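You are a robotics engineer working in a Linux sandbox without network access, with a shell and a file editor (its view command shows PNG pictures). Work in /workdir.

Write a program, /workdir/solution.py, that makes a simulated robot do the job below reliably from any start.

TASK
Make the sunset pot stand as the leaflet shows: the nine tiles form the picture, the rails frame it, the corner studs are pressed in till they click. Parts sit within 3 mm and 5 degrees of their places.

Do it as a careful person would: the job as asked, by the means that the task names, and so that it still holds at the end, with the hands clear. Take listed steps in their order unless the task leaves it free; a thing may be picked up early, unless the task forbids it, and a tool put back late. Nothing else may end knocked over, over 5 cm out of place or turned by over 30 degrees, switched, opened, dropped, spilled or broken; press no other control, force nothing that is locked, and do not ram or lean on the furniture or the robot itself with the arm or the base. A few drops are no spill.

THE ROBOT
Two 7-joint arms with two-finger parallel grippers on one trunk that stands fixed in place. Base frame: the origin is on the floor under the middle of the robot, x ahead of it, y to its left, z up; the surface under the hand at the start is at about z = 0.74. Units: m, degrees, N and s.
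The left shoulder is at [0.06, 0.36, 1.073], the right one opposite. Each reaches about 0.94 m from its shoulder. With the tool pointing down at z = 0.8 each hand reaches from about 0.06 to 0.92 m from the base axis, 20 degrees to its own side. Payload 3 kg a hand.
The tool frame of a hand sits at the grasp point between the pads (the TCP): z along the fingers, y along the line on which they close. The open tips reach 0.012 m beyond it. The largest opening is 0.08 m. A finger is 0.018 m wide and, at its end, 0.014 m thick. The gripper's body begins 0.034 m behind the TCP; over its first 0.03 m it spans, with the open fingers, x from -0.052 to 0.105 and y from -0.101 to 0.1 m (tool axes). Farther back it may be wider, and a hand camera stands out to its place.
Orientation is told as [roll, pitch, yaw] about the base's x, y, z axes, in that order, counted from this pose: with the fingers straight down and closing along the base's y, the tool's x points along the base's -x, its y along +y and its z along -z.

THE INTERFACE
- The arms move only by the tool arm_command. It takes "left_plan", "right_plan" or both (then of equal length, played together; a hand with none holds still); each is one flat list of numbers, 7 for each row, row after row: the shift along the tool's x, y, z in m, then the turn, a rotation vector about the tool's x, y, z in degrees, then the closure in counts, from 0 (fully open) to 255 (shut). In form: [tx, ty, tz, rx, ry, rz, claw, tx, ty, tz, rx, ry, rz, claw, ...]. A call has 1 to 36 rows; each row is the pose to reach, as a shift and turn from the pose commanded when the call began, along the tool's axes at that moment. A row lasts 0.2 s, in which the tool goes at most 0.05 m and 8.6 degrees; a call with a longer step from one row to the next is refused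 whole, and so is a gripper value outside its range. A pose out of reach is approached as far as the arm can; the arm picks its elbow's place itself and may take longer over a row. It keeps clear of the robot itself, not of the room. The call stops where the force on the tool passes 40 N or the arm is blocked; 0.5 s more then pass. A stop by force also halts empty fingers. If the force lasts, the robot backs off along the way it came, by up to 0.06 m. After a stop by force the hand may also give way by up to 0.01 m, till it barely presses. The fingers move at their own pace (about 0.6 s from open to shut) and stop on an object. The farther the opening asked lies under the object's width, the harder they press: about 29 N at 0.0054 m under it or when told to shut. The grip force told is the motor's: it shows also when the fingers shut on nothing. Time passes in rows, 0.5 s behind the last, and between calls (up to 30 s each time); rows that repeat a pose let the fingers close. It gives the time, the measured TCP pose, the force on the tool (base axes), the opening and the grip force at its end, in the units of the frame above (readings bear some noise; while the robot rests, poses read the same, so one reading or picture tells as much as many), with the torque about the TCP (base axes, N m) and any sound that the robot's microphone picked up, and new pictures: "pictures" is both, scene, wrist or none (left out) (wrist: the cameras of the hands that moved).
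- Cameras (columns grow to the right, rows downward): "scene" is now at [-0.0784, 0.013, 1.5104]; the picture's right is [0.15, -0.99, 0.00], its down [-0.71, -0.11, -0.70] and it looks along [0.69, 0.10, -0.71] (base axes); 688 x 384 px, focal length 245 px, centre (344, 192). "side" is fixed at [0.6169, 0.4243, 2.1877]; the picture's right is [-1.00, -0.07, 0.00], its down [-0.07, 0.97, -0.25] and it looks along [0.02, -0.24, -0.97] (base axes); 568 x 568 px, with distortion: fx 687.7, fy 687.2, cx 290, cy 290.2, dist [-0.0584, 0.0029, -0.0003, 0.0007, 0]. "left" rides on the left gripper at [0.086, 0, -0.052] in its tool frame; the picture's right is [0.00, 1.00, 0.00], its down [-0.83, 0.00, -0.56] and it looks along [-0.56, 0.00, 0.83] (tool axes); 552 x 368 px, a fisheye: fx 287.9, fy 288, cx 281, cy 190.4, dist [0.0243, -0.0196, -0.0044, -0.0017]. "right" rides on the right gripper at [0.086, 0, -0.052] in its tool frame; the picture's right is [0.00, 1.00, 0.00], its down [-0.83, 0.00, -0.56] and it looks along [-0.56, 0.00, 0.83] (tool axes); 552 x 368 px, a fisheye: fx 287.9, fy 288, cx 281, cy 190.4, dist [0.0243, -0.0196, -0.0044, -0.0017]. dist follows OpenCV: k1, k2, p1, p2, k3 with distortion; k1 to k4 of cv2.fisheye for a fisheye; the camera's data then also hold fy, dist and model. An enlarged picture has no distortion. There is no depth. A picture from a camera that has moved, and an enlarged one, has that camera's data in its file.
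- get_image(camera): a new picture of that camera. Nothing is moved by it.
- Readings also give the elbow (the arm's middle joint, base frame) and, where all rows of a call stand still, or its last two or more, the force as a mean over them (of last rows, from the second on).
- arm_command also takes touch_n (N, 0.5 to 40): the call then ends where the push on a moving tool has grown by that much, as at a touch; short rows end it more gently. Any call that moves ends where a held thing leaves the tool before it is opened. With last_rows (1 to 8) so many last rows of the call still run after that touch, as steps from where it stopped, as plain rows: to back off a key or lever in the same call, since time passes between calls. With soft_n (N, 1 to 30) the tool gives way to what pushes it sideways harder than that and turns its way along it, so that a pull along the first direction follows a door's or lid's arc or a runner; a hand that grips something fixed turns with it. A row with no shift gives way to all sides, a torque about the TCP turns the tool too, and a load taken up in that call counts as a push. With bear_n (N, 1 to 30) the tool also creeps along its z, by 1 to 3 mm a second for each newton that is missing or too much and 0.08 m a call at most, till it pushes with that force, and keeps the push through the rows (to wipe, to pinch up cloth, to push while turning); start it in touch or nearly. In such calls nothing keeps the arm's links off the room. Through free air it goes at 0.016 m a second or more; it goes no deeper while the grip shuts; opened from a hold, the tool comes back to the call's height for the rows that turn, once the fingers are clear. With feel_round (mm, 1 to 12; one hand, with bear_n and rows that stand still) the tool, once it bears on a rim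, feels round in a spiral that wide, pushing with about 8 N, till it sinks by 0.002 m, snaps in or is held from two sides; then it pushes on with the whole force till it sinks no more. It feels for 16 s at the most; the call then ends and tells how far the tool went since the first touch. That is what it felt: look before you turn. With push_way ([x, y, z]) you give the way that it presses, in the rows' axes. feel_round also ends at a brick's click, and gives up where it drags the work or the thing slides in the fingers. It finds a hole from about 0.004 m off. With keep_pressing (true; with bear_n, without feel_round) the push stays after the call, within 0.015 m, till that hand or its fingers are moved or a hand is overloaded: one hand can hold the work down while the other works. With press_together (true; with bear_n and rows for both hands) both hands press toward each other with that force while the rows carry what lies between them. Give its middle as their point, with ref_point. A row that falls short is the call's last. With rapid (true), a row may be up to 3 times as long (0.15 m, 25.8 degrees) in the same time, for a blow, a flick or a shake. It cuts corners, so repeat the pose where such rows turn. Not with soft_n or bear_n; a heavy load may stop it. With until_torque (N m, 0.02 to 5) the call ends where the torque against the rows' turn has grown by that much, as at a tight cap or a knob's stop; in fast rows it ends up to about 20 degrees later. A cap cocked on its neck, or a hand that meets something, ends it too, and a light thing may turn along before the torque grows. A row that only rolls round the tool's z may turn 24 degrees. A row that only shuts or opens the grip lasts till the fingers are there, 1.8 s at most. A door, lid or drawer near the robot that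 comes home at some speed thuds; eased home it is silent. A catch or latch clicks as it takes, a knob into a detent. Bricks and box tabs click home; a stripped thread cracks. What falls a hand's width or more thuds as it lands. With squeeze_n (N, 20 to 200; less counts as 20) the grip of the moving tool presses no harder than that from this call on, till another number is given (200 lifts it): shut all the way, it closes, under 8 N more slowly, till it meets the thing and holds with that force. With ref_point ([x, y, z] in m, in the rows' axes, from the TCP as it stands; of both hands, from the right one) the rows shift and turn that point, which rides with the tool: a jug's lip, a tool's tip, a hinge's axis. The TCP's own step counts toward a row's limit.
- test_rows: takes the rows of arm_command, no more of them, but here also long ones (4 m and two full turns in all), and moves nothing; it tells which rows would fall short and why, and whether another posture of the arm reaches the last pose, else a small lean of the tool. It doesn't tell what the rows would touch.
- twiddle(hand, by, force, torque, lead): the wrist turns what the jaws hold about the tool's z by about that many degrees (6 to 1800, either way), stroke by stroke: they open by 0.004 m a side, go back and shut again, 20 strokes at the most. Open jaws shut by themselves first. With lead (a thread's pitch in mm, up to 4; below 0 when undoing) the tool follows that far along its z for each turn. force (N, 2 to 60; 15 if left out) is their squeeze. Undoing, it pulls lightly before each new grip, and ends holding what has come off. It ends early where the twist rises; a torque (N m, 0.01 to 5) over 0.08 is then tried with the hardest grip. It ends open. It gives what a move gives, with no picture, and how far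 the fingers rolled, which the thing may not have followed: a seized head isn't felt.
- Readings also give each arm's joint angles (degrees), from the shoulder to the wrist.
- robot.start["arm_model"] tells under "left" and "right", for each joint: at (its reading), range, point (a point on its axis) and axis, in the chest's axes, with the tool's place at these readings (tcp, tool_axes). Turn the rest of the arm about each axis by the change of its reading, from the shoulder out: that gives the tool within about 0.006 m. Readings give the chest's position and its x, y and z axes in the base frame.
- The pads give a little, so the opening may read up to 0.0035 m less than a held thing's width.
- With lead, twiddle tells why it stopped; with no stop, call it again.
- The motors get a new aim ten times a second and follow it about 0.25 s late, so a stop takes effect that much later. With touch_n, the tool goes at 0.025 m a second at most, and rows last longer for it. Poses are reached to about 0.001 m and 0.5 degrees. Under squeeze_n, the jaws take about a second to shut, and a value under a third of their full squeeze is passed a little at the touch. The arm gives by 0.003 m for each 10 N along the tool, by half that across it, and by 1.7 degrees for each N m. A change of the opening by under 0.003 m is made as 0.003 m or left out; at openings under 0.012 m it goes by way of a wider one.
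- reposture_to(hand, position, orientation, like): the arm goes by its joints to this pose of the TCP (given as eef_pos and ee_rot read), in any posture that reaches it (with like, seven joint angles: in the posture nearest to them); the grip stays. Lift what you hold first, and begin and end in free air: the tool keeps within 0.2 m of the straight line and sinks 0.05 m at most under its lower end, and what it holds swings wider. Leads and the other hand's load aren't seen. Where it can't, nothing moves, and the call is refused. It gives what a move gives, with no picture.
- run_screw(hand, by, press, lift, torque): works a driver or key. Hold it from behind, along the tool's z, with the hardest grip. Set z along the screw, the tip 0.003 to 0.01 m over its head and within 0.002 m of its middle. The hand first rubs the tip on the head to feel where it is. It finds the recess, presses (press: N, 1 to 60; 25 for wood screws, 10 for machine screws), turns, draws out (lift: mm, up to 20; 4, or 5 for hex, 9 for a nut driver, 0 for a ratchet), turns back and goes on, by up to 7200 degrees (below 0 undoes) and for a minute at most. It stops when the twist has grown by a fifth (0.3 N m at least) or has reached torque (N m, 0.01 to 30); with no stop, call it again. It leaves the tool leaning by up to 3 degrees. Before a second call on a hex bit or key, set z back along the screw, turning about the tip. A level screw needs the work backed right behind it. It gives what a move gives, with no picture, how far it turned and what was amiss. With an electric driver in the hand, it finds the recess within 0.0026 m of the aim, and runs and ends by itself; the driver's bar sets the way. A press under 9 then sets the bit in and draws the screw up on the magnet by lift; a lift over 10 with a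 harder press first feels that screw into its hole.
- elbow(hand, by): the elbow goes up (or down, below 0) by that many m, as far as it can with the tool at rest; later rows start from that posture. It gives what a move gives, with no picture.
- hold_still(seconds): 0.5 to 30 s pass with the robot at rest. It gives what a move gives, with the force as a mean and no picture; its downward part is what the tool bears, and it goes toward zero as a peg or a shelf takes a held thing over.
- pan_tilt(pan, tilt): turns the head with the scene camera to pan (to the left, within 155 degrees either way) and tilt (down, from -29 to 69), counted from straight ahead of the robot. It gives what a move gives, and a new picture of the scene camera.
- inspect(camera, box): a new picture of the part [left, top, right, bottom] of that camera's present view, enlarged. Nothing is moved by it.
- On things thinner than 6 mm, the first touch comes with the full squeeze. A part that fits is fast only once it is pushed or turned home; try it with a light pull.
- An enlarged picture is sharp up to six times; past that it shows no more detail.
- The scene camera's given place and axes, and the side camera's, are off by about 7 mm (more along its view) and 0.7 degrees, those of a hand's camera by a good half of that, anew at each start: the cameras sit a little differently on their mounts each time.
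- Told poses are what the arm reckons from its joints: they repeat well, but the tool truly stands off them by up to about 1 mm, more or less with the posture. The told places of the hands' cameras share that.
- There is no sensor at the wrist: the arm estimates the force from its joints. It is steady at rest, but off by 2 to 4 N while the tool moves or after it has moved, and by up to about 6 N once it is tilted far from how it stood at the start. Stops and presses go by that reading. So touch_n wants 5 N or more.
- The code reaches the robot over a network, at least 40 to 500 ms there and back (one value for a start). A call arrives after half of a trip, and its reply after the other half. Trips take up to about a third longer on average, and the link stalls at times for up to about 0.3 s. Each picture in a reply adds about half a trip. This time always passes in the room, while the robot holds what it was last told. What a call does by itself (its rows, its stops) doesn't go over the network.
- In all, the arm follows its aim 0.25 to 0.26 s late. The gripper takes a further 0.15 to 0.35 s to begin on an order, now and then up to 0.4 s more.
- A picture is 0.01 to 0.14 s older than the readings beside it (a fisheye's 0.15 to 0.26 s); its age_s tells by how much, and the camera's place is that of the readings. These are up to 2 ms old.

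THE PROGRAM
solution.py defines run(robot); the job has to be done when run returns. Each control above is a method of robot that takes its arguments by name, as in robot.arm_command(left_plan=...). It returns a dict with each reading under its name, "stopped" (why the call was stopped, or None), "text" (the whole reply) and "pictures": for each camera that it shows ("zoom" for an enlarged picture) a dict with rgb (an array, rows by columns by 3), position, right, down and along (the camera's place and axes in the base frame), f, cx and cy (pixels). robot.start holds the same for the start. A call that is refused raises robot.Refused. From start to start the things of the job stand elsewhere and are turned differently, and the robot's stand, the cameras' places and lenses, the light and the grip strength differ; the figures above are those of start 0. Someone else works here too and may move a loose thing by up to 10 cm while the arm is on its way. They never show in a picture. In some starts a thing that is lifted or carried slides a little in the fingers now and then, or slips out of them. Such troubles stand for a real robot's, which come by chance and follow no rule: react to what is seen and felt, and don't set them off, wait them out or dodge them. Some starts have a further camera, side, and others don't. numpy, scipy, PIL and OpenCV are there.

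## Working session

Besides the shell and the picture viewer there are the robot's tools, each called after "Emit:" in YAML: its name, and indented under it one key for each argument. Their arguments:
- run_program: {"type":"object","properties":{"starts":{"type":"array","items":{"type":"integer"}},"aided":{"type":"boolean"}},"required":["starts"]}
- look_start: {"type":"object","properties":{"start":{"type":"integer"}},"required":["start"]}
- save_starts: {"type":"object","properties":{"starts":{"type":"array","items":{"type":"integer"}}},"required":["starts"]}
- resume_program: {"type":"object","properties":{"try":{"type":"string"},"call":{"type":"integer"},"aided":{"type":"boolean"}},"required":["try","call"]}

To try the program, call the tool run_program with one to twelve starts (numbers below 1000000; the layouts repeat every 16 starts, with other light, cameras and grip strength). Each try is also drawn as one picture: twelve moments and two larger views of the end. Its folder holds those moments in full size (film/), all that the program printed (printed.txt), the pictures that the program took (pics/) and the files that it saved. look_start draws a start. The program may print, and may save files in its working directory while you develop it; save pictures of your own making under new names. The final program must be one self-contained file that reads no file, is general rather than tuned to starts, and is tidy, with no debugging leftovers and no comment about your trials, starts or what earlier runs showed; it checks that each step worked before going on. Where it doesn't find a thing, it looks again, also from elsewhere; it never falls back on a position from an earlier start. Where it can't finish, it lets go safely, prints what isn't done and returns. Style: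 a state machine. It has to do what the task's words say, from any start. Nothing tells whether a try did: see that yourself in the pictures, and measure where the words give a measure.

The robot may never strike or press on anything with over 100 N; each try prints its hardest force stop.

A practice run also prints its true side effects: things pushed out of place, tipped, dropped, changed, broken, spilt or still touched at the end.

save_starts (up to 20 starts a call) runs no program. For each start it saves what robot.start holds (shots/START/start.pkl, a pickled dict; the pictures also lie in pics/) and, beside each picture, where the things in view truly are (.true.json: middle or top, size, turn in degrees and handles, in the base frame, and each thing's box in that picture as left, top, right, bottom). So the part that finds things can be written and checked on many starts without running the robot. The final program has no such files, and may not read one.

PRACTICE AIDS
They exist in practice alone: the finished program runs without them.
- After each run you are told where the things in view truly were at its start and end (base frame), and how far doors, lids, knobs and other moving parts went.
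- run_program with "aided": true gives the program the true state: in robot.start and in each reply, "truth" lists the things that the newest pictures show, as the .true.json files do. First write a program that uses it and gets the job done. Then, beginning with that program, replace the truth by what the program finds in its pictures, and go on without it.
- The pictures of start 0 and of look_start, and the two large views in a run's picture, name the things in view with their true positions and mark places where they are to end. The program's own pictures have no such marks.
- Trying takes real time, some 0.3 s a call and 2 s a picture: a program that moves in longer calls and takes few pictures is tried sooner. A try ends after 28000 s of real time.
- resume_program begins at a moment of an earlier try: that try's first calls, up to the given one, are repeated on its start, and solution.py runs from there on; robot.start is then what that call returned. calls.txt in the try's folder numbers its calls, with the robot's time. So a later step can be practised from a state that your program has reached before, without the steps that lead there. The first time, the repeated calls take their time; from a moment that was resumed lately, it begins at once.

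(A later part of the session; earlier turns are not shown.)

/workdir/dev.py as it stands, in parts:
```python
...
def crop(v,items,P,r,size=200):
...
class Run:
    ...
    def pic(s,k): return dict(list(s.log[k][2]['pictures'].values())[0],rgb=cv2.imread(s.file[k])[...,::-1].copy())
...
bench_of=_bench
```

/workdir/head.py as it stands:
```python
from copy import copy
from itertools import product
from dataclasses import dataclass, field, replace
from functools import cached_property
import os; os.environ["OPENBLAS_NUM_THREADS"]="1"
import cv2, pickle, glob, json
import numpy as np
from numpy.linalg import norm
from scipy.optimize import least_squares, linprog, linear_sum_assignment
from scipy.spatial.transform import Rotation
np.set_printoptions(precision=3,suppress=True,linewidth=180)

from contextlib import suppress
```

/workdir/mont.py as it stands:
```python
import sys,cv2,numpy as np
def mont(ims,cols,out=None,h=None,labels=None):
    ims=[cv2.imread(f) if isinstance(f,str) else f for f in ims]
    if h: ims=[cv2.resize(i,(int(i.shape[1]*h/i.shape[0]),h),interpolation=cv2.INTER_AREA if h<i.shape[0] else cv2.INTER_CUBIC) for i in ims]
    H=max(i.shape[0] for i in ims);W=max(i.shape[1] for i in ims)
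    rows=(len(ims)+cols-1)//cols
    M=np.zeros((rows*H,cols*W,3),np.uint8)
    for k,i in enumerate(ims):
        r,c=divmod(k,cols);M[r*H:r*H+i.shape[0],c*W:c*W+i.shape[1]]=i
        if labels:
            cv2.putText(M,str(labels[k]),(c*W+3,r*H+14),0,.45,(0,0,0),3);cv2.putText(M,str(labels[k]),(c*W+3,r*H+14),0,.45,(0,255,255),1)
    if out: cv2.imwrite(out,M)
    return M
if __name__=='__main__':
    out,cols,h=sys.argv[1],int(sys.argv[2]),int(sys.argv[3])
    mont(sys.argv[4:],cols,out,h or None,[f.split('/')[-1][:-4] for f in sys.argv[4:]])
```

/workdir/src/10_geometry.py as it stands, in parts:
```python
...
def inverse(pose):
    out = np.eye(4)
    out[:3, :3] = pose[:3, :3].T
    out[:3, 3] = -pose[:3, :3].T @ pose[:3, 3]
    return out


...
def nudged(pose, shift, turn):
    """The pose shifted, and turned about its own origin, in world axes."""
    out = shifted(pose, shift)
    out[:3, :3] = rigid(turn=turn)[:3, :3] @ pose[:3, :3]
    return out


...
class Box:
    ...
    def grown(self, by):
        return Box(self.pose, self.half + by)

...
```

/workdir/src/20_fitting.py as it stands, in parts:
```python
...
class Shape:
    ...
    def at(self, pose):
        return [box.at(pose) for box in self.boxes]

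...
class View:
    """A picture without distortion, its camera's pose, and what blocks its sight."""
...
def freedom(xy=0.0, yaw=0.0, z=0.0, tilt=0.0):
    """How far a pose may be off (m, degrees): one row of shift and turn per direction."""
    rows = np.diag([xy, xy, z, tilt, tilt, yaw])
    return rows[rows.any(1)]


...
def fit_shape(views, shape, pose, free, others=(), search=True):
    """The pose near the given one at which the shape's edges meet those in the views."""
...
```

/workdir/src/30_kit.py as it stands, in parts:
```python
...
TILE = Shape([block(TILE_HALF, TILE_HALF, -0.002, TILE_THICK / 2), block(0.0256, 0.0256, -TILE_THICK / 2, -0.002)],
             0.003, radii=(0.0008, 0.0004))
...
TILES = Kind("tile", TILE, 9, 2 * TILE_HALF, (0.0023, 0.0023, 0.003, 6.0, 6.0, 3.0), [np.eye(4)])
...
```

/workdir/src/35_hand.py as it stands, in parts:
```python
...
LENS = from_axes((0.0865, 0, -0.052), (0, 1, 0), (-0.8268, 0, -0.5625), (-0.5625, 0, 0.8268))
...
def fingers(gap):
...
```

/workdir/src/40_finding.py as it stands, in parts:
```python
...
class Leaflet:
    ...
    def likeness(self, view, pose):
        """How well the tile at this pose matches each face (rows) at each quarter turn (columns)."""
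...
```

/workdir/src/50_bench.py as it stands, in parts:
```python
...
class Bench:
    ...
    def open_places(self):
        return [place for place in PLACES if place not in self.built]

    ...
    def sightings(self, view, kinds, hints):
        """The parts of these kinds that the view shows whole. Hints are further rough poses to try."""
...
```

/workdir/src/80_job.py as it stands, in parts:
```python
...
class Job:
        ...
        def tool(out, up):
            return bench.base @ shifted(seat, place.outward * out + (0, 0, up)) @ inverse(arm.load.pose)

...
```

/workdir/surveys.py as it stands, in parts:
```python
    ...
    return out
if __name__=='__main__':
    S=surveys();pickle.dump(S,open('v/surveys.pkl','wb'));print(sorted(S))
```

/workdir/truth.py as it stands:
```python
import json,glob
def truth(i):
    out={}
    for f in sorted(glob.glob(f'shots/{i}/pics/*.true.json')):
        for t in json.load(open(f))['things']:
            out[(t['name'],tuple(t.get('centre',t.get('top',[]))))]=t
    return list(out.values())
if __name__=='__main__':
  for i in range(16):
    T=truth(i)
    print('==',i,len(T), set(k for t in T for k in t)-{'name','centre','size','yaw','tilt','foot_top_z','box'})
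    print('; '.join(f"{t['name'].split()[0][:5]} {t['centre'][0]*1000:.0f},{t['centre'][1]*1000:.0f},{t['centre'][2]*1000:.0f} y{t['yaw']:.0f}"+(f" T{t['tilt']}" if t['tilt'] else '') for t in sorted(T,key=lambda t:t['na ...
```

```bash
cd /workdir && cat src/80_*
```

```text
# --------------------------------------------------------------------------
# The job, as a state machine: each state does one step and returns the next
# --------------------------------------------------------------------------

class Job:
    MOST_STEPS = 90   # that may pass without a further part built in

    def __init__(self, robot):
        self.link = Link(robot)
        self.head = Head(self.link)
        self.arms = [Arm(self.link, "left", 1), Arm(self.link, "right", -1)]
        self.bench = self.planner = self.errand = None
        self.home = None      # where the base stood at the start
        self.unsighted = []   # poses at which a hand camera could not make out a part
        self.head_poses = cycle([(4, 42), (-6, 38), (14, 46), (0, 32), (8, 52)])
        self.search_turns = cycle([0, -70, 40, -130])

    def run(self):
        state, steps, most_built = self.prepare, 0, 0
        while state:
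            DEBUG_STATE(self, state)
            try:
                state = state()
            except (Trouble, ValueError, IndexError, cv2.error) as trouble:
                DEBUG_TRACE(trouble)
                print(f"In the step {state.__name__}: {trouble}.")
                state = self.recover
            steps += 1
            if self.bench and len(self.bench.built) > most_built:
                steps, most_built = 0, len(self.bench.built)
            if state and steps > self.MOST_STEPS:
                state = self.give_up

    # ---- helpers

    @property
    def site(self):
        """Where the base stands while it is built on: at the board's near edge, within reach all round."""
        across = to_local(self.bench.board, self.home[:3, 3])[1]
        return self.bench.board @ level(BASE_HALF + 0.002 - BOARD_HALF[0], across, BASE_HEIGHT)

    def route(self, arm, target):
        if not self.bench:
            return arm.route(target)
        return arm.route(target, max(self.bench.skyline(), self.bench.board_z + STUD_HEIGHT) + 0.013,
                         [self.bench.leaflet.wall])

    def park(self, but=None):
        for arm in self.arms:
            if arm is not but and apart(arm.pose, arm.rest)[0] > 0.01:
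                arm.move(*self.route(arm, arm.rest))
                if arm.swivel > 0.06:
                    arm.raise_elbow()

    def travel(self, arm, target):
        self.park(but=arm if arm.load or arm.swivel < 0.1 else None)
        arm.move(*self.route(arm, target))

    def nearest_arm(self, pose):
        return min(self.arms, key=lambda arm: norm(pose[:3, 3] - arm.shoulder))

    def table_views(self, board):
        fields = (block(0.24, 0.2, -BOARD_THICK, 0).at(board @ level(0, y, 0)) for y in (0.38, 0.05, -0.28))
        return [self.head.look(field.corners()) for field in fields]

    def hover(self, point, turn, height):
        """Bring the nearer hand, open, over the point or as near to that as it reaches."""
        arm = self.nearest_arm(level(*point))
        tool = level(*point, turn * arm.side) @ tool_pose((0.05 - 0.65 * height, 0, height))
        while arm.strain(tool) > 0.5 and tool[0, 3] > 0.45:
            tool = shifted(tool, (-0.02, 0, 0))
        arm.opening = WIDEST_GAP
        self.travel(arm, tool)
        return arm

    def look_at_base(self, arm, around):
        """Look at the stand round this pose, and measure the base."""
        view = arm.look(block(0.105, 0.105, 0, 0.025).at(around).corners())
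        if arm.load:
            view.blockers += [box.grown(0.001) for box in arm.load.at(arm.pose).boxes]
        if not self.bench.follow_base(view, self.bench.base, rise=0.0006):
            raise Trouble("the base is not where it was")
        return view

    def look_at_load(self, arm):
        """Measure how the part sits in the fingers."""
        load, play = arm.load, np.diag([0.0015, 0.0003, 0.0015, 0.4, 2.0, 0.4])
        view = arm.look(load.at(arm.pose).surroundings(0.012)).within(arm.pose)
        fit = best_fit(view, load.kind.shape, load.pose, (play / 3, play, play * (4, 1, 3, 1, 5, 1)))
        if not fit.passes(0.5):
            raise Trouble(f"the {load.kind.name} is not to be made out in the fingers")
        load.pose = fit.pose

    def confirm(self, places):
        """Look at these places from close by, and from a second side if the part does not seem to lie right."""
        bench = self.bench
        for place in (place for place in places if place.kind is not STUDS):
            seat, found = bench.base @ place.pose, False
            for turn in (-20, -110):
                view = self.look_at_base(self.hover(seat[:3, 3], turn, 0.1), seat)
                found |= bench.follow_built(view, place)
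                if found and place.filled_by(bench.built[place].pose):
                    break
            if not found:
                del bench.built[place]
                bench.take_stock([view], [place.kind])

    def let_go(self, arm):
        part, arm.load = arm.load.at(arm.pose), None
        self.bench.loose.append(part)
        arm.set_gap(part.kind.width + 0.007)
        return part

    # ---- states: getting to know the bench

    def prepare(self):
        self.park()
        self.head.mount = np.eye(4)
        self.head.aim(*next(self.head_poses))
        rough = spot_empty_base(self.head.overview())
        if rough is None:
            raise Trouble("the base is not to be seen")
        self.home = fit_bare_base(self.head.look(base_corners(rough, 0.035)), rough)
        return self.calibrate

    def calibrate(self):
        sightings = []
        for arm in self.arms:
            sightings.append(calibrate_hand(arm, sightings[0] if sightings else self.home))
            self.park()
        if apart(*sightings)[0] > 0.005:
            raise Trouble("the base has moved")
        self.home = between(*sightings, 0.5)
        DEBUG("home", sightings[0][:3, 3] * 1000, sightings[1][:3, 3] * 1000)
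        calibrate_head(self.head, self.home)
        return self.read_leaflet

    def read_leaflet(self):
        whole = self.head.overview()
        rough = spot_board(whole, self.home)
        views = self.table_views(rough)
        board = fit_shape(views, BOARD, rough, freedom(0.006, 0.5), BASE.at(self.home))
        DEBUG("board", rough[:3, 3] * 1000, board.pose[:3, 3] * 1000, yaw_of(board.pose), board.share)
        leaflet = Leaflet.read(self.head.look(to_world(board.pose, [(0.22, 0.28, -0.03), (0.3, -0.33, 0.2)])))
        if not leaflet or board.share < 0.4:
            raise Trouble("the leaflet or the board is not to be seen")
        self.bench = Bench(spot_table(whole, board.pose), board.pose, leaflet, self.home)
        self.planner = Planner(self.bench, self.arms)
        self.bench.take_stock(views, KINDS)
        return self.search if self.bench.missing() else self.choose

    def look_at_stand(self):
        """With the hands out of the way, measure the base. Returns the places at which the part seems amiss."""
        bench = self.bench
        self.park()
        view = self.head.look(base_corners(bench.base, 0.03))
        if not bench.follow_base(view, raised(bench.base, self.home[2, 3] - bench.base[2, 3])):
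            rough = spot_rim(self.head.look(base_corners(bench.base, 0.16)), bench.board)
            view = self.head.look(base_corners(rough, 0.03))
            if not bench.follow_base(view, rough):
                raise Trouble("the base is not to be seen")
        return bench.doubtful(view, bench.built)

    def survey(self):
        """Look at everything anew with the head camera."""
        bench, amiss = self.bench, self.look_at_stand()
        kinds = [kind for kind in KINDS if any(place.kind is kind for place in bench.open_places())]
        bench.take_stock(self.table_views(bench.board), kinds)
        on_top = [box for part in bench.loose for box in part.boxes]
        self.confirm(place for place in amiss if separation(bench.built[place].at(bench.base).boxes, on_top) > 0.02)
        return self.search if bench.missing() else self.choose

    def search(self):
        """Look for missing parts with the hand cameras, from another side each time."""
        bench, turn = self.bench, next(self.search_turns)
        for y, x in product((0.05, -0.15, -0.35, 0.25, 0.45), (-0.11, 0.11)):
            field = bench.board @ level(x, y, 0)
            arm = self.hover(field[:3, 3], turn, 0.2)
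            bench.take_stock([arm.look(block(0.14, 0.17, 0, 0).at(field).corners())], bench.missing())
            if not bench.missing():
                break
        return self.choose

    # ---- states: deciding what comes next

    def choose(self):
        bench, planner = self.bench, self.planner
        bench.sort_out()
        self.errand, places = None, bench.open_places()
        if not places:
            return self.inspect
        places = [place for place in places if place.rank == places[0].rank]
        at_site = apart(bench.base, self.site)[0] < 0.015 or (bench.built and bench.base[0, 3] < self.site[0, 3] + 0.015)
        site = bench.base if at_site else self.site
        margins = (0.002, 0.002) if at_site else (0.012, 0.02)
        swept = [block(*np.add(BASE_HALF, margins), -0.03, 0.03).at(between(bench.base, site, share)) for share in (0.5, 1)]
        in_the_way = [part for part in bench.loose if separation(part.boxes, swept) < 0]
        if not at_site and not in_the_way:
            return self.fetch_base

        def options():
            for part in sorted(in_the_way, key=lambda part: -part.middle[2]):
                yield from (planner.direct(place, [part]) for place in places if at_site and place.takes(part))
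                yield planner.removal(part, swept)
            if at_site:
                yield from (planner.direct(place, bench.loose) for place in places)
                yield from (planner.relay(place) for place in places)
            wanted = in_the_way or [part for part in bench.loose if any(place.takes(part) for place in places)]
            for part in wanted:
                ring = block(0.11, 0.11, -0.03, 0.03).at(level(*part.middle))
                crowd = [other for other in bench.loose if other is not part and separation(other.boxes, [ring]) < 0]
                for other in sorted(crowd, key=lambda other: separation(other.boxes, part.boxes)):
                    yield planner.removal(other, swept + [ring])

        self.errand = next(filter(None, options()), None)
        if not self.errand:
            raise Trouble(f"no way is open to fit {places[0]}")
        return self.sight

    # ---- states: moving the base

    def fetch_base(self):
        """Draw the base by its near rim to where the hands reach all of it from above."""
        bench, arm, opening = self.bench, self.nearest_arm(self.bench.base), 0.013
        straddle = tool_pose((-GROOVE_MIDDLE - (FINGER_THICK + opening) / 2, 0, TIP - 0.003), -90 * arm.side)
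        grip = tool_pose((-(BASE_HALF + RIM_INNER) / 2, 0, TIP - 0.003), -90 * arm.side)
        arm.opening = opening
        self.travel(arm, raised(bench.base @ straddle, 0.09))
        self.look_at_base(arm, bench.base)
        arm.move(raised(bench.base @ straddle, 0.01), pace=0.5)
        if arm.move(bench.base @ straddle, pace=0.05, touch=6) or not arm.grip(BASE_HALF - RIM_INNER):
            raise Trouble("the fingers did not get hold of the base's rim")
        blocked = arm.move(self.site @ grip, pace=0.11, touch=14)
        bench.base = slide(bench.base @ grip, arm.pose) @ bench.base
        arm.set_gap(opening)
        arm.move(raised(arm.pose, 0.09))
        self.look_at_base(arm, bench.base)
        if blocked:
            raise Trouble("something is in the base's way")
        return self.choose

    def return_base(self):
        """Push the finished stand to where the base stood at the start; a long push stops short of that."""
        bench, arm = self.bench, self.nearest_arm(self.bench.base)
        pusher = tool_pose((-BASE_HALF - PAD_HALF, 0, TIP + 0.004 - BASE_HEIGHT))
        arm.opening = 0.07
        self.travel(arm, raised(bench.base @ pusher, 0.1))
        self.look_at_base(arm, bench.base)
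        way = to_local(bench.base, self.home[:3, 3])[0]
        DEBUG("way", to_local(bench.base, self.home[:3, 3]) * 1000, yaw_of(bench.base) - yaw_of(self.home))
        if way < 0.001:
            return self.finish
        start = bench.base @ shifted(pusher, (-0.005, 0, 0))
        end = self.home @ shifted(pusher, (-0.012 * (way > 0.02), 0, 0))
        arm.move(raised(start, 0.035), pace=0.5)
        if arm.move(start, end, pace=0.11 if way > 0.02 else 0.05, touch=22):
            raise Trouble("something is in the stand's way")
        bench.base = end @ inverse(pusher)
        arm.move(shifted(arm.pose, (-0.005, 0, 0)), shifted(arm.pose, (-0.005, 0, 0.04)), pace=0.2)
        return self.return_base

    # ---- states: moving a part

    def sight(self):
        """Hold the hand over the part and measure it from close by."""
        errand, bench = self.errand, self.bench
        arm, part, expected = errand.arm, errand.part, errand.part.pose
        arm.opening = WIDEST_GAP
        self.travel(arm, raised(errand.tool, 0.065))
        if bench.on_stand(part):
            self.look_at_base(arm, part.pose)
        if not bench.follow_part(arm.look(part.surroundings(0.016)), part):
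            self.unsighted.append(part.pose)
            if sum(apart(pose, part.pose)[0] < 0.003 for pose in self.unsighted) < 3:
                return self.find_again
        if np.greater(apart(part.pose, expected), (0.005, 5)).any() or part in bench.placed_tiles():
            return self.choose
        return {"carry": self.pick, "drag": self.drag, "swing": self.swing, "press": self.press_home}[errand.manner]

    def touch_top(self):
        """Lay the fingertips on the part. Returns how much higher than expected its top is."""
        arm, tool = self.errand.arm, self.errand.tool
        arm.set_gap(self.errand.opening)
        arm.move(raised(tool, 0.008), pace=0.3)
        if not arm.move(raised(tool, -0.012), pace=0.03, touch=6):
            raise Trouble(f"the fingertips did not meet the {self.errand.part.kind.name}")
        return arm.pose[2, 3] - tool[2, 3]

    def drag(self):
        """Slide the part under the fingertips."""
        errand, arm = self.errand, self.errand.arm
        self.touch_top()
        start, end = arm.pose, slide(errand.part.pose, errand.goal) @ arm.pose
        count = min(int(max(np.divide(apart(start, end), (0.003, 2)))) + 4, 30)
        arm.press(6, *(between(start, end, min(k / count, 1)) for k in range(1, count + 3)))
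        arm.withdraw()
        errand.part.pose = errand.goal
        return self.check_part

    def swing(self):
        """Straddle a rail's end askew, and turn it by shutting the jaws part of the way."""
        errand, arm = self.errand, self.errand.arm
        arm.opening = errand.opening
        arm.move(raised(errand.tool, 0.02), pace=0.4)
        if arm.move(errand.tool, pace=0.06, touch=7) and apart(arm.pose, errand.tool)[0] > 0.002:
            raise Trouble("the fingers met something beside the rail")
        tool, gap = errand.stroke
        arm.move(tool, pace=0.04, touch=10)
        arm.set_gap(gap)
        arm.set_gap(gap + 0.008)
        arm.withdraw()
        errand.part.pose = errand.goal
        return self.check_part

    def pick(self):
        errand = self.errand
        arm, part, tool = errand.arm, errand.part, errand.tool
        arm.opening = errand.opening
        arm.move(raised(tool, 0.025), pace=0.4)
        self.bench.loose.remove(part)
        if arm.move(tool, pace=0.08, touch=7) and apart(arm.pose, tool)[0] > 0.002:
            raise Trouble(f"the fingers met something beside the {part.kind.name}")
        arm.settle(tool, (0.0015, 0.0015, 0.0005 if errand.grasp.depth < 0.005 else 0.001))
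        if not arm.grip(part.kind.width):
            raise Trouble(f"the fingers missed the {part.kind.name}")
        arm.load = replace(part, pose=inverse(errand.grasp.tool))
        arm.move(raised(tool, 0.008), raised(tool, 0.03), pace=0.25)
        self.look_at_load(arm)
        if errand.grasp.depth - (arm.load.pose - inverse(errand.grasp.tool))[2, 3] < 0.0025:
            print(f"The {part.kind.name} has slid toward the fingertips, and is put back.")
            errand.goal, errand.place = part.pose, None
        return self.fit_in if errand.place else self.set_down

    def set_down(self):
        errand, arm = self.errand, self.errand.arm
        self.travel(arm, raised(errand.goal @ inverse(arm.load.pose), 0.03))
        with suppress(Trouble):
            self.look_at_load(arm)
        tool = errand.goal @ inverse(arm.load.pose)
        arm.move(raised(tool, 0.02), pace=0.3)
        arm.move(tool, pace=0.06, touch=7)
        errand.part = self.let_go(arm)
        arm.move(raised(arm.pose, 0.03), pace=0.25)
        return self.check_part

    def fit_in(self):
        """Bring the part to its place from just outside, so that it cannot land on a neighbour."""
        errand, bench = self.errand, self.bench
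        arm, place, kind = errand.arm, errand.place, errand.part.kind
        seat = place.seat(inverse(bench.base) @ errand.goal)

        def tool(out, up):
            return bench.base @ shifted(seat, place.outward * out + (0, 0, up)) @ inverse(arm.load.pose)

        def feel_along(*steps):
            if arm.move(*(tool(*step) for step in steps), pace=0.04, touch=7):
                raise Trouble(f"{place} met something on its way in")

        self.travel(arm, tool(0 if kind is TILES else -0.025, 0.04))
        self.look_at_base(arm, bench.base @ seat)
        out = bench.room_outside(place)
        arm.move(tool(out, 0.03), tool(out, 0.017 if kind is TILES else 0.023), pace=0.3)
        self.look_at_load(arm)
        drop = self.planner.drop(tool(0, 0), kind, bench.solids(), slack=0.002)
        if drop is None or arm.posture(tool(0, 0))[0] > arm.FULL_STRETCH:
            raise Trouble(f"the {kind.name} sits badly in the fingers")
        if kind is TILES:
            feel_along((out, 0.014), (out, drop + 0.002), (0, drop + 0.0008))
            arm.settle(tool(0, drop + 0.0005), (0.0006, 0.0006, 0.0008))
        elif kind is RAILS:
            feel_along((out, 0.019), (out, 0.0065), (-0.0004, 0.0065), (0, 0.0058))
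            arm.settle(tool(0, 0.0058), (0.0008, 0.0005, 0.0012))
            arm.move(tool(0, drop), pace=0.02)
        else:
            feel_along((out, 0.019), (out, 0.011), (-0.0002, 0.007), (-0.0002, 0.0058))
            arm.settle(tool(-0.0002, 0.0058), (0.0005, 0.0005, 0.0012))
            arm.move(tool(-0.0002, 0.001), pace=0.02, touch=6)
            if arm.pose[2, 3] > tool(0, 0.0032)[2, 3]:
                arm.press(10, feel_round=2)
        DEBUG("off", (arm.pose[:3, 3] - tool(0, drop)[:3, 3]) * 1000, turn_of(arm.pose @ inverse(tool(0, drop))), arm.reading("force"), drop)
        part = self.let_go(arm)
        arm.withdraw()
        part.pose = bench.base @ seat
        if kind is TILES:
            bench.build_in(place, part)
            return self.check_stand
        self.errand = self.planner.pressing(part, place)
        return self.press_home if self.errand and self.errand.arm is arm else self.choose

    def press_home(self):
        """Press a rail down into the groove, or a stud till it clicks, and feel how high it stands."""
        errand, bench = self.errand, self.bench
        arm, place, part = errand.arm, errand.place, errand.part
        part.pose = bench.base @ place.seat(inverse(bench.base) @ part.pose)
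        arm.opening = errand.opening
        self.travel(arm, raised(errand.tool, 0.025))
        proud, clicked = self.touch_top(), self.link.clicked
        DEBUG("proud", proud * 1000, norm(lean_of(errand.tool)))
        if proud > (0.0032 if part.kind is STUDS else 0.0013):
            clicked |= arm.press(10, feel_round=3)
        if part.kind is STUDS:
            clicked = clicked or arm.press(30) or arm.press(30, *[arm.pose] * 10)
        proud = arm.pose[2, 3] - errand.tool[2, 3]
        DEBUG("proud", proud * 1000)
        arm.withdraw()
        low, high = (-0.003, 0.0007) if part.kind is STUDS else (-0.0015, 0.0013)
        if not clicked and not low < proud < high:
            raise Trouble(f"{place} stands {1000 * proud:.1f} mm higher than it should")
        bench.build_in(place, part)
        return self.check_stand

    # ---- states: checking

    def check_part(self):
        """See where a part that was dragged or set down has come to lie."""
        arm, part = self.errand.arm, self.errand.part
        arm.opening = WIDEST_GAP
        arm.move(raised(arm.pose, 0.035), pace=0.3)
        if self.bench.on_stand(part):
            self.look_at_base(arm, part.pose)
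        return self.choose if self.bench.follow_part(arm.look(part.surroundings(0.02)), part) else self.find_again

    def find_again(self):
        """Look round a part that does not lie as it was thought to."""
        bench, part = self.bench, self.errand.part
        count = len(bench.loose)
        bench.loose.remove(part)
        bench.take_stock([self.errand.arm.look(part.surroundings(0.06))], [part.kind], [part.pose])
        if len(bench.loose) < count:
            raise Trouble(f"the {part.kind.name} is not where it should be")
        return self.choose

    def check_stand(self):
        """See that the part lies in its place."""
        arm, place, bench = self.errand.arm, self.errand.place, self.bench
        arm.opening = WIDEST_GAP
        arm.move(raised(arm.pose, bench.base[2, 3] + 0.1 - arm.pose[2, 3]), pace=0.6)
        view = self.look_at_base(arm, bench.base @ place.pose)
        self.confirm(bench.doubtful(view, [place]))
        return self.survey if bench.missing() else self.choose

    def inspect(self):
        """Check the whole stand before it is pushed out of easy reach."""
        self.confirm(self.look_at_stand())
        self.bench.sort_out()
        return self.choose if self.bench.open_places() else self.return_base

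    def finish(self):
        self.look_at_stand()
        DEBUG("FINAL", (self.bench.base[:3, 3] - self.home[:3, 3]) * 1000, yaw_of(self.bench.base) - yaw_of(self.home))
        worst = max(apart(place.pose, part.pose)[0] for place, part in self.bench.built.items())
        print(f"The pot stand is built; its parts are seen within {1000 * worst:.1f} mm of their places.")
        return None

    # ---- states: when something goes wrong

    def recover(self):
        """Get the hands free and clear, setting down what they hold."""
        if not self.bench:
            return self.prepare
        failed, self.errand = self.errand, None
        if failed:
            self.planner.failures.append((failed.manner, failed.tool))
        for arm in self.arms:
            if arm.load:
                arm.move(raised(arm.pose, 0.02), pace=0.2)
                self.errand = self.planner.unloading(arm)
                if self.errand:
                    return self.set_down
            self.free_hand(arm)
        return self.survey

    def free_hand(self, arm):
        """Lower what the hand holds onto whatever is under it, and take the hand up."""
        if arm.load:
            arm.move(raised(arm.pose, self.bench.board_z - BOARD_THICK - arm.pose[2, 3]), pace=0.06, touch=6)
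            self.let_go(arm)
        if arm.pose[2, 3] < TABLE_Z + 0.08:
            arm.set_gap(min(arm.gap + 0.006, WIDEST_GAP))
            arm.withdraw()

    def give_up(self):
        for arm in self.arms:
            with suppress(Trouble):
                self.free_hand(arm)
        with suppress(Trouble):
            self.park()
        left = self.bench.open_places() if self.bench else PLACES
        print("Not done:", ", ".join(map(str, left)) or "pushing the stand back to where the base stood")
        return None


def run(robot):
    Job(robot).run()
```

```bash
cd /workdir && cat dev.py devtail.py faults.py ed.py lg.sh tf2.sh tfind.py; ls runs | tail -20
```

```text
import glob as _g
exec(open('/workdir/head.py').read())
for _f in sorted(_g.glob('/workdir/src/[1-9]*.py')): exec(compile(open(_f).read(),_f,'exec'))
from mont import mont
from truth import truth
def draw(v,items,k=1,im=None):
    if im is None: im=cv2.resize(v.rgb[...,::-1],None,fx=k,fy=k,interpolation=cv2.INTER_CUBIC)
    for it in items:
        sh,pose=it[:2];col=it[2] if len(it)>2 else (255,0,255)
        P,hid=sh.outline(pose,v);P=P[~hid]
        for u in v.project(P):
            if abs(u).max()<5000: cv2.circle(im,tuple(((u+.5)*k*8-4).astype(int)),6,col,-1,cv2.LINE_AA,3)
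    return im
def crop(v,items,P,r,size=200):
    u=v.project(np.array(P));h=r*v.f/to_local(v.pose,P)[2];k=size/2/h
    M=np.array([[k,0,size/2-k*u[0]],[0,k,size/2-k*u[1]]]);im=cv2.warpAffine(v.rgb[...,::-1],M,(size,size),flags=cv2.INTER_CUBIC)
    for it in items:
        sh,pose=it[:2];col=it[2] if len(it)>2 else (255,0,255)
        Q,hid=sh.outline(pose,v);Q=Q[~hid]
        for w in v.project(Q)@M[:,:2].T+M[:,2]:
            if abs(w).max()<5000: cv2.circle(im,tuple((w*8).astype(int)),5,col,-1,cv2.LINE_AA,3)
    return im
RESUME=STOP=None
exec(open('/workdir/devtail.py').read())
import sys as _s;_D.out=_s.stdout
np.set_printoptions(precision=3,suppress=True,linewidth=180)
class Run:
    def __init__(s,pat):
        s.D=sorted(glob.glob(f'/workdir/runs/{pat}'))[-1];s.__dict__.update(pickle.load(open(s.D+'/rec.pkl','rb')))
        F=sorted(f for f in glob.glob(s.D+'/pics/*.png') if not f.split('/')[-1].startswith('000'));F.sort(key=lambda f:int(f.split('/')[-1].split('_')[0]))
        idx=[k for k,l in enumerate(s.log) if isinstance(l[2],dict) and l[2]['pictures']]
        s.file=dict(zip(idx,F[-len(idx):] if len(F)>=len(idx) else F));s.npics=(len(idx),len(F))
    def pic(s,k): return dict(list(s.log[k][2]['pictures'].values())[0],rgb=cv2.imread(s.file[k])[...,::-1].copy())
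    def view(s,n):
        f=s.fits[n];v=View(s.pic(f['call']));v.pose=f['pose'];v.blockers=[Box(*b) for b in f['blockers']];return v
    def show(s,ns,size=300,cols=5,over=True,k=1.5):
        ims=[]
        for n in ns:
            f=s.fits[n];sh=globals()[f['shape']];v=s.view(n)
            ims.append(cv2.resize(draw(v,[(sh,f['fit'])]*over),(size,size),interpolation=cv2.INTER_AREA) if sh in(BASE,RAIL) or not k else crop(v,[(sh,f['fit'])]*over,f['fit'][:3,3],k*norm(sh.corners[0]),size))
        mont(ims,cols,'/workdir/v/m.png',labels=[f"{n} {s.fits[n]['tag']}" for n in ns])
    def calls(s,a,b,h=None):
        for k in range(a,b):
            n,kw,r=s.log[k];hh=h or ('right' if 'right_plan' in kw else 'left')
            if isinstance(r,str):print(k,n,r);continue
            print(k,n[:7],len(kw.get(hh+'_plan',[]))//7,{a:b for a,b in kw.items() if 'plan' not in a and a!='box'},*[r.get(hh+x) for x in('_eef_pos','_force','_finger_gap','_grasp_force')],str(r['stopped'] or '')[:110],r.get('sound',''))
bench_of=_bench

# ======================= DEV HARNESS (not in the final program)
import pickle, time as _time, base64, zlib, traceback, os
np.set_printoptions(precision=2,suppress=True,linewidth=200)
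class _D: out=None; log=[]; fits=[]; t0=_time.time(); n0=0; npic=0; state=''; dump=True; ids={}
def DEBUG(*a):
    print('   ',*[round(float(x),4) if isinstance(x,(float,np.floating)) else x for x in a],file=_D.out,flush=True)
def DEBUG_TRACE(e):
    if not isinstance(e,Trouble): traceback.print_exc(file=_D.out)
def DEBUG_FIT(view,shape,prior,fit):
    import sys;F=sys._getframe(2);tag=F.f_code.co_name.replace('follow_','')
    if tag=='built': tag='check '+str(F.f_locals['place'])
    if not tag.startswith('check') or not fit.passes(.6) or apart(fit.pose,prior)[0]>.0016 or apart(fit.pose,prior)[1]>1.5: DEBUG(tag,f'#{len(_D.fits)}','d',(fit.pose[:3,3]-prior[:3,3])*1e3,'r',turn_of(fit.pose@inverse(prior)),f's {fit.share:.2f} w {fit.weakest:.2f} m {fit.merit:.2f} n {fit.count}')
    _D.fits.append(dict(tag=tag,call=_D.ids.get(id(view.rgb),len(_D.log)-1),pose=view.pose,f=view.f,centre=view.centre,shape={id(TILE):'TILE',id(RAIL):'RAIL',id(STUD):'STUD'}.get(id(shape),'BASE'),prior=prior,fit=fit.pose,share=fit.share,blockers=[(b.pose,b.half) for b in view.blockers]))
_K=[TILES,RAILS,STUDS]
def _freeze(j):
    b=j.bench;P=lambda p:(_K.index(p.kind),p.pose,p.face)
    return dict(cast=j.head.cast,skews=[a.skew for a in j.arms],mounts=[j.head.mount]+[a.camera.mount for a in j.arms],home=j.home,table=(b.table.pose,b.table.half),board=b.board,base=b.base,wall=(b.leaflet.wall.pose,b.leaflet.wall.half),
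      pic=np.uint8(np.vstack([np.hstack(b.leaflet.faces[3*r:3*r+3]) for r in range(3)])),loose=[P(p) for p in b.loose],built={PLACES.index(k):P(p) for k,p in b.built.items()})
def _bench(s):
    P=lambda t:Part(_K[t[0]],t[1],t[2])
    b=Bench(Box(*s['table']),s['board'],Leaflet(Box(*s['wall']),np.float32(s['pic'])),s['base']);b.loose=[P(t) for t in s['loose']];b.built={PLACES[k]:P(t) for k,t in s['built'].items()}
    return b
def DEBUG_STATE(j,state):
    n=state.__name__;e=j.errand;x=''
    if n=='sight': x=f"{e.manner} {e.arm.name} {e.part.kind.name} {e.part.face} at {e.part.middle*1000} tilt {tilt_of(e.part.pose):.0f} lean {norm(lean_of(e.part.pose@e.grasp.tool)):.0f} depth {e.grasp.depth} open {e.opening:.3f} cost {e.cost:.1f} -> {e.place or e.goal[:3,3]*1000}"
    print(f"[{len(_D.log)+_D.n0}] t={j.link.readings['time']:.0f} real={_time.time()-_D.t0:.0f} {n} {x}",file=_D.out,flush=True)
    if j.bench and _D.dump:
        _D.states[len(_D.log)+_D.n0]=dict(_freeze(j),state=n) if n=='choose' or len(_D.log)+_D.n0 not in _D.states else _D.states[len(_D.log)+_D.n0]
    if STOP and eval(STOP): raise KeyboardInterrupt
class _Rec:
    def __init__(s,r): s.r=r;s.start=r.start;s.Refused=r.Refused
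    def __getattr__(s,name):
        def f(**kw):
            try: r=getattr(s.r,name)(**kw)
            except s.Refused as e: _D.log.append((name,kw,str(e)));raise
            _D.log.append((name,kw,dict(r,pictures={k:{a:b for a,b in p.items() if a!='rgb'} for k,p in r.get('pictures',{}).items()})))
            for p in r.get('pictures',{}).values(): _D.ids[id(p['rgb'])]=len(_D.log)-1
            if r.get('stopped') or r.get('heard'): DEBUG('!',len(_D.log)+_D.n0,str(r.get('stopped'))[:90],r.get('heard'))
            return r
        return f
def run(robot):
    _D.out=open('out.txt','w');_D.states={};_D.log=[];_D.fits=[];_D.t0=_time.time()
    import builtins,sys
    globals()['print']=lambda *a,**k:(None if 'file' not in k and 'EXPERIMENT' in globals() and a[0].startswith('In the') else builtins.print(*a,**k),None if 'file' in k else builtins.print('>>>',*a,file=_D.out))
    try:
        j=Job(_Rec(robot))
        if RESUME:
            _D.n0,s=pickle.loads(zlib.decompress(base64.b64decode(RESUME)))
            j.head.mount,j.arms[0].camera.mount,j.arms[1].camera.mount=s['mounts'];j.home=s['home'];j.head.cast=s.get('cast',1.0);j.bench=_bench(s);j.planner=Planner(j.bench,j.arms);j.prepare=j.choose
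            for a,k in zip(j.arms,s['skews']):a.opening=a.gap;a.skew=k
        if 'EXPERIMENT' in globals(): EXPERIMENT(j)
        else: j.run()
    except KeyboardInterrupt: pass
    except Exception: traceback.print_exc(file=_D.out);builtins.print('CRASH, see out.txt')
    finally:
        pickle.dump(dict(start={k:v for k,v in robot.start.items() if k!='pictures'},log=_D.log,fits=_D.fits,states=_D.states,resume=RESUME),open('rec.pkl','wb'));_D.out.close()

def EXPERIMENT(j):
    rng=np.random.default_rng(int(abs(j.link.readings['left_eef_pos'][0])*1e4)+SEED)
    travel=Job.travel;look=Job.look_at_load;S=dict(n=0)
    def bad_travel(self,arm,target):
        if arm.load and self.errand.place and S['n']<MOST and rng.random()<PDROP:
            S['n']+=1;self.park(but=arm);R=self.route(arm,target);f=min(rng.uniform(.25,1.25),1)
            arm.move(*R[:max(1,round(f*len(R)))]);k,arm.load=arm.load.kind,None
            DEBUG('FAULT drop',k.name,round(f,2),arm.pose[:3,3]*1000)
            arm.set_gap(k.width+.008);arm.set_gap(k.width-.008)
            raise Trouble(f'FAULT {k.name}')
        travel(self,arm,target)
    def bad_look(self,arm):
        import sys
        look(self,arm)
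        if sys._getframe(1).f_code.co_name=='fit_in' and S['n']<MOST and rng.random()<POFF:
            S['n']+=1;d=rng.normal(size=3)*(.0025,.002,2);DEBUG('FAULT off',arm.load.kind.name,d*(1e3,1e3,1))
            arm.load.pose=nudged(arm.load.pose,(d[0],d[1],0),(0,0,d[2]))
    Job.travel=bad_travel;Job.look_at_load=bad_look
    try: j.run()
    finally: Job.travel=travel;Job.look_at_load=look
SEED,MOST,PDROP,POFF=0,8,.25,.15
import glob
def sub(n,*pairs):
    p=glob.glob(f'/workdir/src/{n}*.py')[0] if isinstance(n,int) else n;s=open(p).read()
    for a,b in zip(pairs[::2],pairs[1::2]):
        assert s.count(a)==1,(s.count(a),a[:70]);s=s.replace(a,b)
    open(p,'w').write(s)
def span(n,start,end,new):
    p=glob.glob(f'/workdir/src/{n}*.py')[0];s=open(p).read();assert s.count(start)==1,(s.count(start),start)
    a=s.index(start);b=s.index(end,a+1) if end else len(s);open(p,'w').write(s[:a]+new+s[b:])
#!/bin/bash
# brief log: errands, troubles
grep -E '\] t=.* (sight|search|survey|fetch_base|return_base|finish|inspect)|>>>|Trace|Error' runs/$1/out.txt | sed -E 's/ real=[0-9]+//; s/ None at/ at/; s/ open [0-9.]+//; s/ +/ /g; s/\.[0-9]+( |\])/\1/g; s/sight //; s/ depth 0//' | cut -c1-140
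python3 tfind.py A > v/a.txt 2>&1 & python3 tfind.py B > v/b.txt 2>&1; wait; cat v/a.txt v/b.txt | sort -n; python3 mont.py v/m.png 1 0 v/mA.png v/mB.png
from dev import *
import time,sys
LB=[];A=[];W=[];NAMES='gull cloud flock shore sail sun bow stern wave'.split()
S=pickle.load(open('v/surveys.pkl','rb'))
for n,i in enumerate(sorted(S)):
    t0=time.time()
    if not (str(i) in sys.argv or 'AB'[n%2] in sys.argv): continue
    L=S[i];cast=colour_cast(L[0]['rgb'])
    v=View(L[3],cast=cast);b=fit_bare_base(v,spot_empty_base(View(L[0],cast=cast)))
    B=level(.79,round(b[1,3]/.05)*.05,.764)
    X=inverse(v.told)@B@inverse(b)@v.told
    V=[View(l,X,cast) for l in L[1]];w=View(L[0],X,cast)
    bo=shifted(B,(-.045,0,-.014));e=apart(fit_shape(V,BOARD,spot_board(w,B),freedom(.006,.5),BASE.at(B)).pose,bo)[0]
    if e>.003: print('BOARD',e)
    lf=Leaflet.read(View(L[2],X,cast))
    tb=spot_table(w,bo)
    be=Bench(tb,bo,lf,B);be.take_stock(V,KINDS);P=be.loose
    pickle.dump((tb.pose,tb.half,bo,lf.wall.pose,lf.wall.half,B,[(p.kind.name,p.pose,p.face) for p in P]),open(f'v/bench{i%16}.pkl','wb'))
    msg=[];worst=0
    for t in truth(i%16):
        k=t['name'].split()[1];c=[p for p in P if p.kind.name==k]
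        p=min(c,key=lambda p:norm(p.middle-t['centre']));e=norm(p.middle-t['centre'])*1e3
        dy=wrap(yaw_of(p.pose@level(0,0,0,-90*(k=='tile')))-t['yaw'],{'tile':360,'rail':180,'stud':90}[k]);dt=wrap(tilt_of(p.pose)-t['tilt'],90 if k=='rail' else 360)
        if e>3 or abs(dy)>3 or abs(dt)>3 or (k=='tile' and NAMES[p.face]!=t['name'].split()[0]): msg.append(f"{t['name']}{t['centre'][:2]} e{e:.0f} y{dy:.0f} t{dt:.0f}")
        else: worst=max(worst,e)
    c=to_local(bo,tb.corners())
    print(i,[sum(p.kind is k for p in P) for k in (TILES,RAILS,STUDS)],[float(round(min(p.quality for p in P if p.kind is k),2)) for k in (TILES,RAILS,STUDS)],c.min(0)[:2].round(2),c.max(0)[1].round(2),f'{worst:.1f}mm {time.time()-t0:.0f}s',msg)
    A.append(np.vstack([np.hstack(lf.faces[3*r:3*r+3]) for r in range(3)])[...,::-1].astype(np.uint8))
    for p in P:
        if p.kind is STUDS: LB.append(f'{i} {p.quality:.2f}');W.append(crop(min(V,key=lambda v:norm(v.project(p.middle)-v.size/2)),[(STUD,p.pose)],p.middle,.028,110))
mont(W,16,'v/mB.png' if 'B' in sys.argv else 'v/mA.png',h=90,labels=LB)
014_start25
014_start27
014_start33
015_start27
016_start34
016_start36
016_start38
016_start40
016_start42
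016_start44
016_start45
016_start46
016_start47
016_start51
020_start111
020_start130
020_start138
020_start143
020_start150
020_start51
```

```bash
cd /workdir && ./lg.sh 020_start143 | head -40; echo; grep -n "717\." runs/020_start150/out.txt | head; echo; ./lg.sh 020_start130 | head -8
```

```text
[33] t=48 carry left stud at [597 14 762] tilt 0 lean 0 cost 0 -> [ 598 -168 762]
[48] t=96 carry left stud at [645 50 762] tilt 0 lean 0 cost 0 -> [ 640 -168 762]
[63] t=119 carry left tile 7 at [587 300 754] tilt 0 lean 0 cost 0 -> [612 319 754]
>>> In the step pick: the tile left the fingers.
[71] t=135 survey 
[77] t=141 carry left tile 7 at [588 301 754] tilt 0 lean 0 cost 0 -> [612 319 754]
[92] t=184 fetch_base 
[102] t=204 drag left tile 4 at [932 428 750] tilt 10 lean 32 cost 3 -> [897 448 754]
>>> In the step drag: the fingertips did not meet the tile.
[109] t=220 survey 
[116] t=229 carry left tile 4 at [598 73 757] tilt 10 lean 16 cost 1 -> the middle tile
>>> In the step find_again: the tile is not where it should be.
[120] t=251 survey 
[125] t=260 carry left tile 4 at [585 61 768] tilt 0 lean 0 cost 0 -> the middle tile
[128] t=280 carry left tile 4 at [593 74 768] tilt 2 lean 2 cost 0 -> the middle tile
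>>> In the step find_again: the tile is not where it should be.
[132] t=284 survey 
[137] t=293 carry left tile 4 at [590 62 760] tilt 5 lean 8 cost 3 -> [688 319 754]
>>> In the step find_again: the tile is not where it should be.
[142] t=319 survey 
[148] t=329 carry right tile 4 at [591 63 761 ] tilt 5 lean 16 cost 1 -> the middle tile
>>> In the step find_again: the tile is not where it should be.
[152] t=350 survey 
[157] t=359 carry left rail at [795 -10 757] tilt 0 lean 12 cost 0 -> [723 348 757]
>>> In the step choose: no way is open to fit the middle tile.
[173] t=405 survey 
[180] t=415 carry left tile 4 at [591 61 761] tilt 3 lean 15 cost 0 -> the middle tile
>>> In the step pick: the fingers missed the tile.
[188] t=445 survey 
[193] t=449 carry left tile 4 at [585 61 768] tilt 0 lean 0 cost 0 -> the middle tile
>>> In the step find_again: the tile is not where it should be.
[197] t=469 survey 
[202] t=477 carry left tile 4 at [752 79 768] tilt 0 lean 0 cost 0 -> the middle tile
[207] t=500 carry left tile 4 at [601 78 757] tilt 11 lean 15 cost 2 -> the middle tile
>>> In the step find_again: the tile is not where it should be.
[211] t=510 survey 
[217] t=520 carry left tile 4 at [585 61 768] tilt 0 lean 0 cost 0 -> the middle tile
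>>> In the step find_again: the tile is not where it should be.
[222] t=543 survey 
[228] t=552 carry left tile 4 at [585 61 768] tilt 0 lean 0 cost 0 -> the middle tile


[32] t=44 search 
[34] t=69 carry left stud at [589 14 762] tilt 0 lean 0 cost 0 -> [ 599 -204 762]
[49] t=92 carry right stud at [ 616 -142 762] tilt 0 lean 0 cost 0 -> [ 620 -245 762]
[67] t=122 fetch_base 
[77] t=139 drag left tile 4 at [913 275 753] tilt 16 lean 32 cost 2 -> [873 275 754]
[88] t=168 carry left tile 4 at [878 275 754] tilt 2 lean 11 cost 0 -> the middle tile
[105] t=193 carry left tile 1 at [581 230 754] tilt 0 lean 0 cost 0 -> the far tile
[122] t=220 carry left tile 5 at [614 301 754] tilt 0 lean 0 cost 0 -> the right tile
```

```bash
cd /workdir && cat > ph.py <<'E'
from dev import *
import sys
def views_of(r,n):
    s=r.states[n];nx=min([k for k in r.states if k>n]+[len(r.log)]);out=[]
    for k in range(n,nx):
        name,kw,rep=r.log[k]
        if name!='inspect': continue
        p=r.pic(k)
        if kw['camera']=='scene': v=View(p,s['mounts'][0],s.get('cast',1.0))
        else:
            i=['left','right'].index(kw['camera']);v=View(p);tool=nudged(v.told@inverse(LENS),0,s['skews'][i]);tool[:3,3]=rep[kw['camera']+'_eef_pos'] if kw['camera']+'_eef_pos' in rep else tool[:3,3]
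            v.pose=tool@LENS@s['mounts'][i+1];v.blockers=[b.grown(.001).at(tool) for b in fingers(.08)]
        out.append((k,kw['camera'],v))
    return out
if __name__=='__main__':
  W=[];LB=[]
  for name in sys.argv[1:]:
    r=Run(name)
    for n,s in sorted(r.states.items()):
        if s['state'] not in('survey','search') or (name.endswith('143') and n>200): continue
        b=bench_of(s)
        if not any(p.kind is TILES for p in b.open_places()): continue
        V=views_of(r,n);V=V[1:4] if s['state']=='survey' else V
        for k,c,v in V:
            for p in b.sightings(v,[TILES],()):
                L=b.leaflet.likeness(v,p.pose);sec,fi=np.sort(L.ravel())[-2:]
                if p.quality<1.45:
                    f=fit_shape([v],TILE,p.pose,freedom(.0003,.3),search=False)
                    print(name,n,k,c,p.face,(p.middle*1000).round(),f'q {p.quality:.2f} like {fi:.2f} gap {fi-sec:.2f} merit {p.quality-fi:.2f} share {f.share:.2f} weak {f.weakest:.2f}')
                    W.append(crop(v,[(TILE,p.pose)],p.middle,.05,120));LB.append(f'{k} {p.quality:.2f}')
  mont(W,10,'/workdir/v/m.png',labels=LB)
E
time python3 ph.py 020_start143 020_start150 020_start130 020_start138 020_start111 020_start51
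```

```text
020_start143 71 76 scene 3 [718.  96. 761.] q 1.10 like 0.61 gap 0.06 merit 0.49 share 0.57 weak 0.49
020_start143 71 76 scene 3 [710.  79. 769.] q 1.01 like 0.57 gap 0.05 merit 0.44 share 0.64 weak 0.64
020_start143 71 76 scene 0 [776.  79. 769.] q 0.89 like 0.56 gap 0.04 merit 0.33 share 0.60 weak 0.41
020_start143 109 115 scene 3 [607.  97. 769.] q 0.99 like 0.58 gap 0.06 merit 0.41 share 0.52 weak 0.43
020_start143 109 115 scene 4 [753.  80. 769.] q 0.93 like 0.56 gap 0.06 merit 0.37 share 0.55 weak 0.35
020_start143 109 115 scene 4 [592.  64. 762.] q 0.95 like 0.55 gap 0.05 merit 0.40 share 0.48 weak 0.15
020_start143 109 115 scene 3 [714.  80. 769.] q 0.87 like 0.55 gap 0.07 merit 0.32 share 0.58 weak 0.38
020_start143 188 191 scene 2 [701.  97. 769.] q 0.98 like 0.55 gap 0.09 merit 0.43 share 0.69 weak 0.60
020_start143 188 192 scene 3 [606.  97. 769.] q 0.99 like 0.58 gap 0.06 merit 0.41 share 0.56 weak 0.44
020_start143 188 192 scene 4 [585.  62. 769.] q 0.93 like 0.56 gap 0.05 merit 0.37 share 0.60 weak 0.43
020_start150 240 244 scene 4 [587. -31. 773.] q 0.98 like 0.60 gap 0.08 merit 0.38 share 0.64 weak 0.38
020_start130 32 33 left 3 [864.  20. 761.] q 1.07 like 0.60 gap 0.10 merit 0.46 share 0.36 weak 0.31
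020_start130 243 246 scene 3 [607.   5. 768.] q 1.04 like 0.58 gap 0.05 merit 0.46 share 0.65 weak 0.54
020_start130 243 247 scene 4 [ 719. -120.  761.] q 1.16 like 0.64 gap 0.07 merit 0.52 share 0.32 weak 0.22
020_start138 87 90 scene 3 [615. -70. 761.] q 1.14 like 0.60 gap 0.08 merit 0.54 share 0.38 weak 0.18
020_start138 87 91 scene 4 [769. -71. 754.] q 1.12 like 0.60 gap 0.07 merit 0.52 share 0.37 weak 0.20
020_start138 92 98 right 4 [761. -54. 760.] q 1.15 like 0.67 gap 0.05 merit 0.47 share 0.41 weak 0.36
020_start138 92 108 left 4 [789. 253. 755.] q 1.44 like 0.89 gap 0.11 merit 0.55 share 0.70 weak 0.59
020_start138 134 138 scene 4 [769. -71. 754.] q 1.12 like 0.60 gap 0.07 merit 0.53 share 0.32 weak 0.20
020_start138 186 191 scene 3 [765. -70. 761.] q 1.07 like 0.63 gap 0.06 merit 0.43 share 0.37 weak 0.20
020_start138 186 191 scene 4 [589. -81. 772.] q 1.04 like 0.62 gap 0.09 merit 0.42 share 0.66 weak 0.51
020_start138 243 246 scene 3 [606. -52. 769.] q 1.06 like 0.58 gap 0.06 merit 0.47 share 0.63 weak 0.49
020_start138 243 246 scene 4 [752. -51. 769.] q 1.03 like 0.57 gap 0.07 merit 0.46 share 0.65 weak 0.54
020_start138 243 247 scene 3 [606. -52. 769.] q 1.04 like 0.56 gap 0.05 merit 0.48 share 0.63 weak 0.49
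020_start138 243 247 scene 4 [769. -71. 754.] q 1.12 like 0.61 gap 0.07 merit 0.52 share 0.30 weak 0.21
020_start138 261 264 scene 3 [606. -52. 769.] q 1.06 like 0.58 gap 0.06 merit 0.48 share 0.65 weak 0.49
020_start138 261 264 scene 2 [629.  53. 769.] q 1.13 like 0.58 gap 0.10 merit 0.55 share 0.74 weak 0.72
020_start138 261 265 scene 3 [606. -52. 769.] q 1.04 like 0.57 gap 0.06 merit 0.47 share 0.62 weak 0.49
020_start138 261 265 scene 4 [762. -70. 760.] q 1.12 like 0.58 gap 0.07 merit 0.54 share 0.35 weak 0.21
020_start138 261 265 scene 3 [623. -42. 777.] q 1.01 like 0.62 gap 0.05 merit 0.39 share 0.50 weak 0.14
020_start138 290 293 scene 3 [606. -52. 769.] q 1.05 like 0.58 gap 0.06 merit 0.47 share 0.63 weak 0.49
020_start138 290 293 scene 2 [628.  54. 769.] q 1.20 like 0.58 gap 0.11 merit 0.63 share 0.82 weak 0.80
020_start138 290 294 scene 3 [606. -52. 769.] q 1.05 like 0.57 gap 0.05 merit 0.48 share 0.64 weak 0.49
020_start138 344 347 scene 2 [628.  54. 769.] q 1.21 like 0.57 gap 0.11 merit 0.63 share 0.83 weak 0.82
020_start111 188 192 scene 4 [751.  79. 769.] q 1.02 like 0.58 gap 0.05 merit 0.43 share 0.67 weak 0.59
020_start111 206 209 scene 2 [602.  90. 769.] q 0.77 like 0.56 gap 0.16 merit 0.21 share 0.52 weak 0.51
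020_start111 206 209 scene 4 [751.  79. 769.] q 1.01 like 0.59 gap 0.04 merit 0.43 share 0.65 weak 0.56
020_start111 275 278 scene 2 [620. 200. 776.] q 1.02 like 0.59 gap 0.10 merit 0.43 share 0.52 weak 0.27
020_start111 275 278 scene 0 [749. 130. 762.] q 1.04 like 0.55 gap 0.08 merit 0.49 share 0.25 weak 0.02
020_start111 275 278 scene 3 [625.  90. 769.] q 0.96 like 0.66 gap 0.04 merit 0.30 share 0.54 weak 0.53
020_start111 275 279 scene 0 [749. 132. 762.] q 1.06 like 0.56 gap 0.07 merit 0.51 share 0.23 weak 0.01
020_start51 121 124 scene 3 [615.  -3. 760.] q 1.09 like 0.60 gap 0.07 merit 0.49 share 0.47 weak 0.29
020_start51 121 124 scene 4 [741.  50. 779.] q 1.04 like 0.59 gap 0.12 merit 0.44 share 0.58 weak 0.38
020_start51 121 125 scene 3 [765.  -1. 762.] q 0.95 like 0.60 gap 0.06 merit 0.35 share 0.59 weak 0.52
020_start51 139 142 scene 3 [616. -20. 761.] q 1.10 like 0.58 gap 0.07 merit 0.52 share 0.38 weak 0.20
020_start51 139 142 scene 0 [675. 121. 761.] q 1.05 like 0.55 gap 0.09 merit 0.50 share 0.16 weak 0.09
020_start51 139 142 scene 3 [615. 104. 760.] q 1.08 like 0.59 gap 0.05 merit 0.48 share 0.37 weak 0.13
020_start51 139 143 scene 3 [616. -20. 761.] q 0.94 like 0.58 gap 0.09 merit 0.36 share 0.39 weak 0.18
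real	2m34.329s
user	2m31.301s
sys	0m2.837s
```

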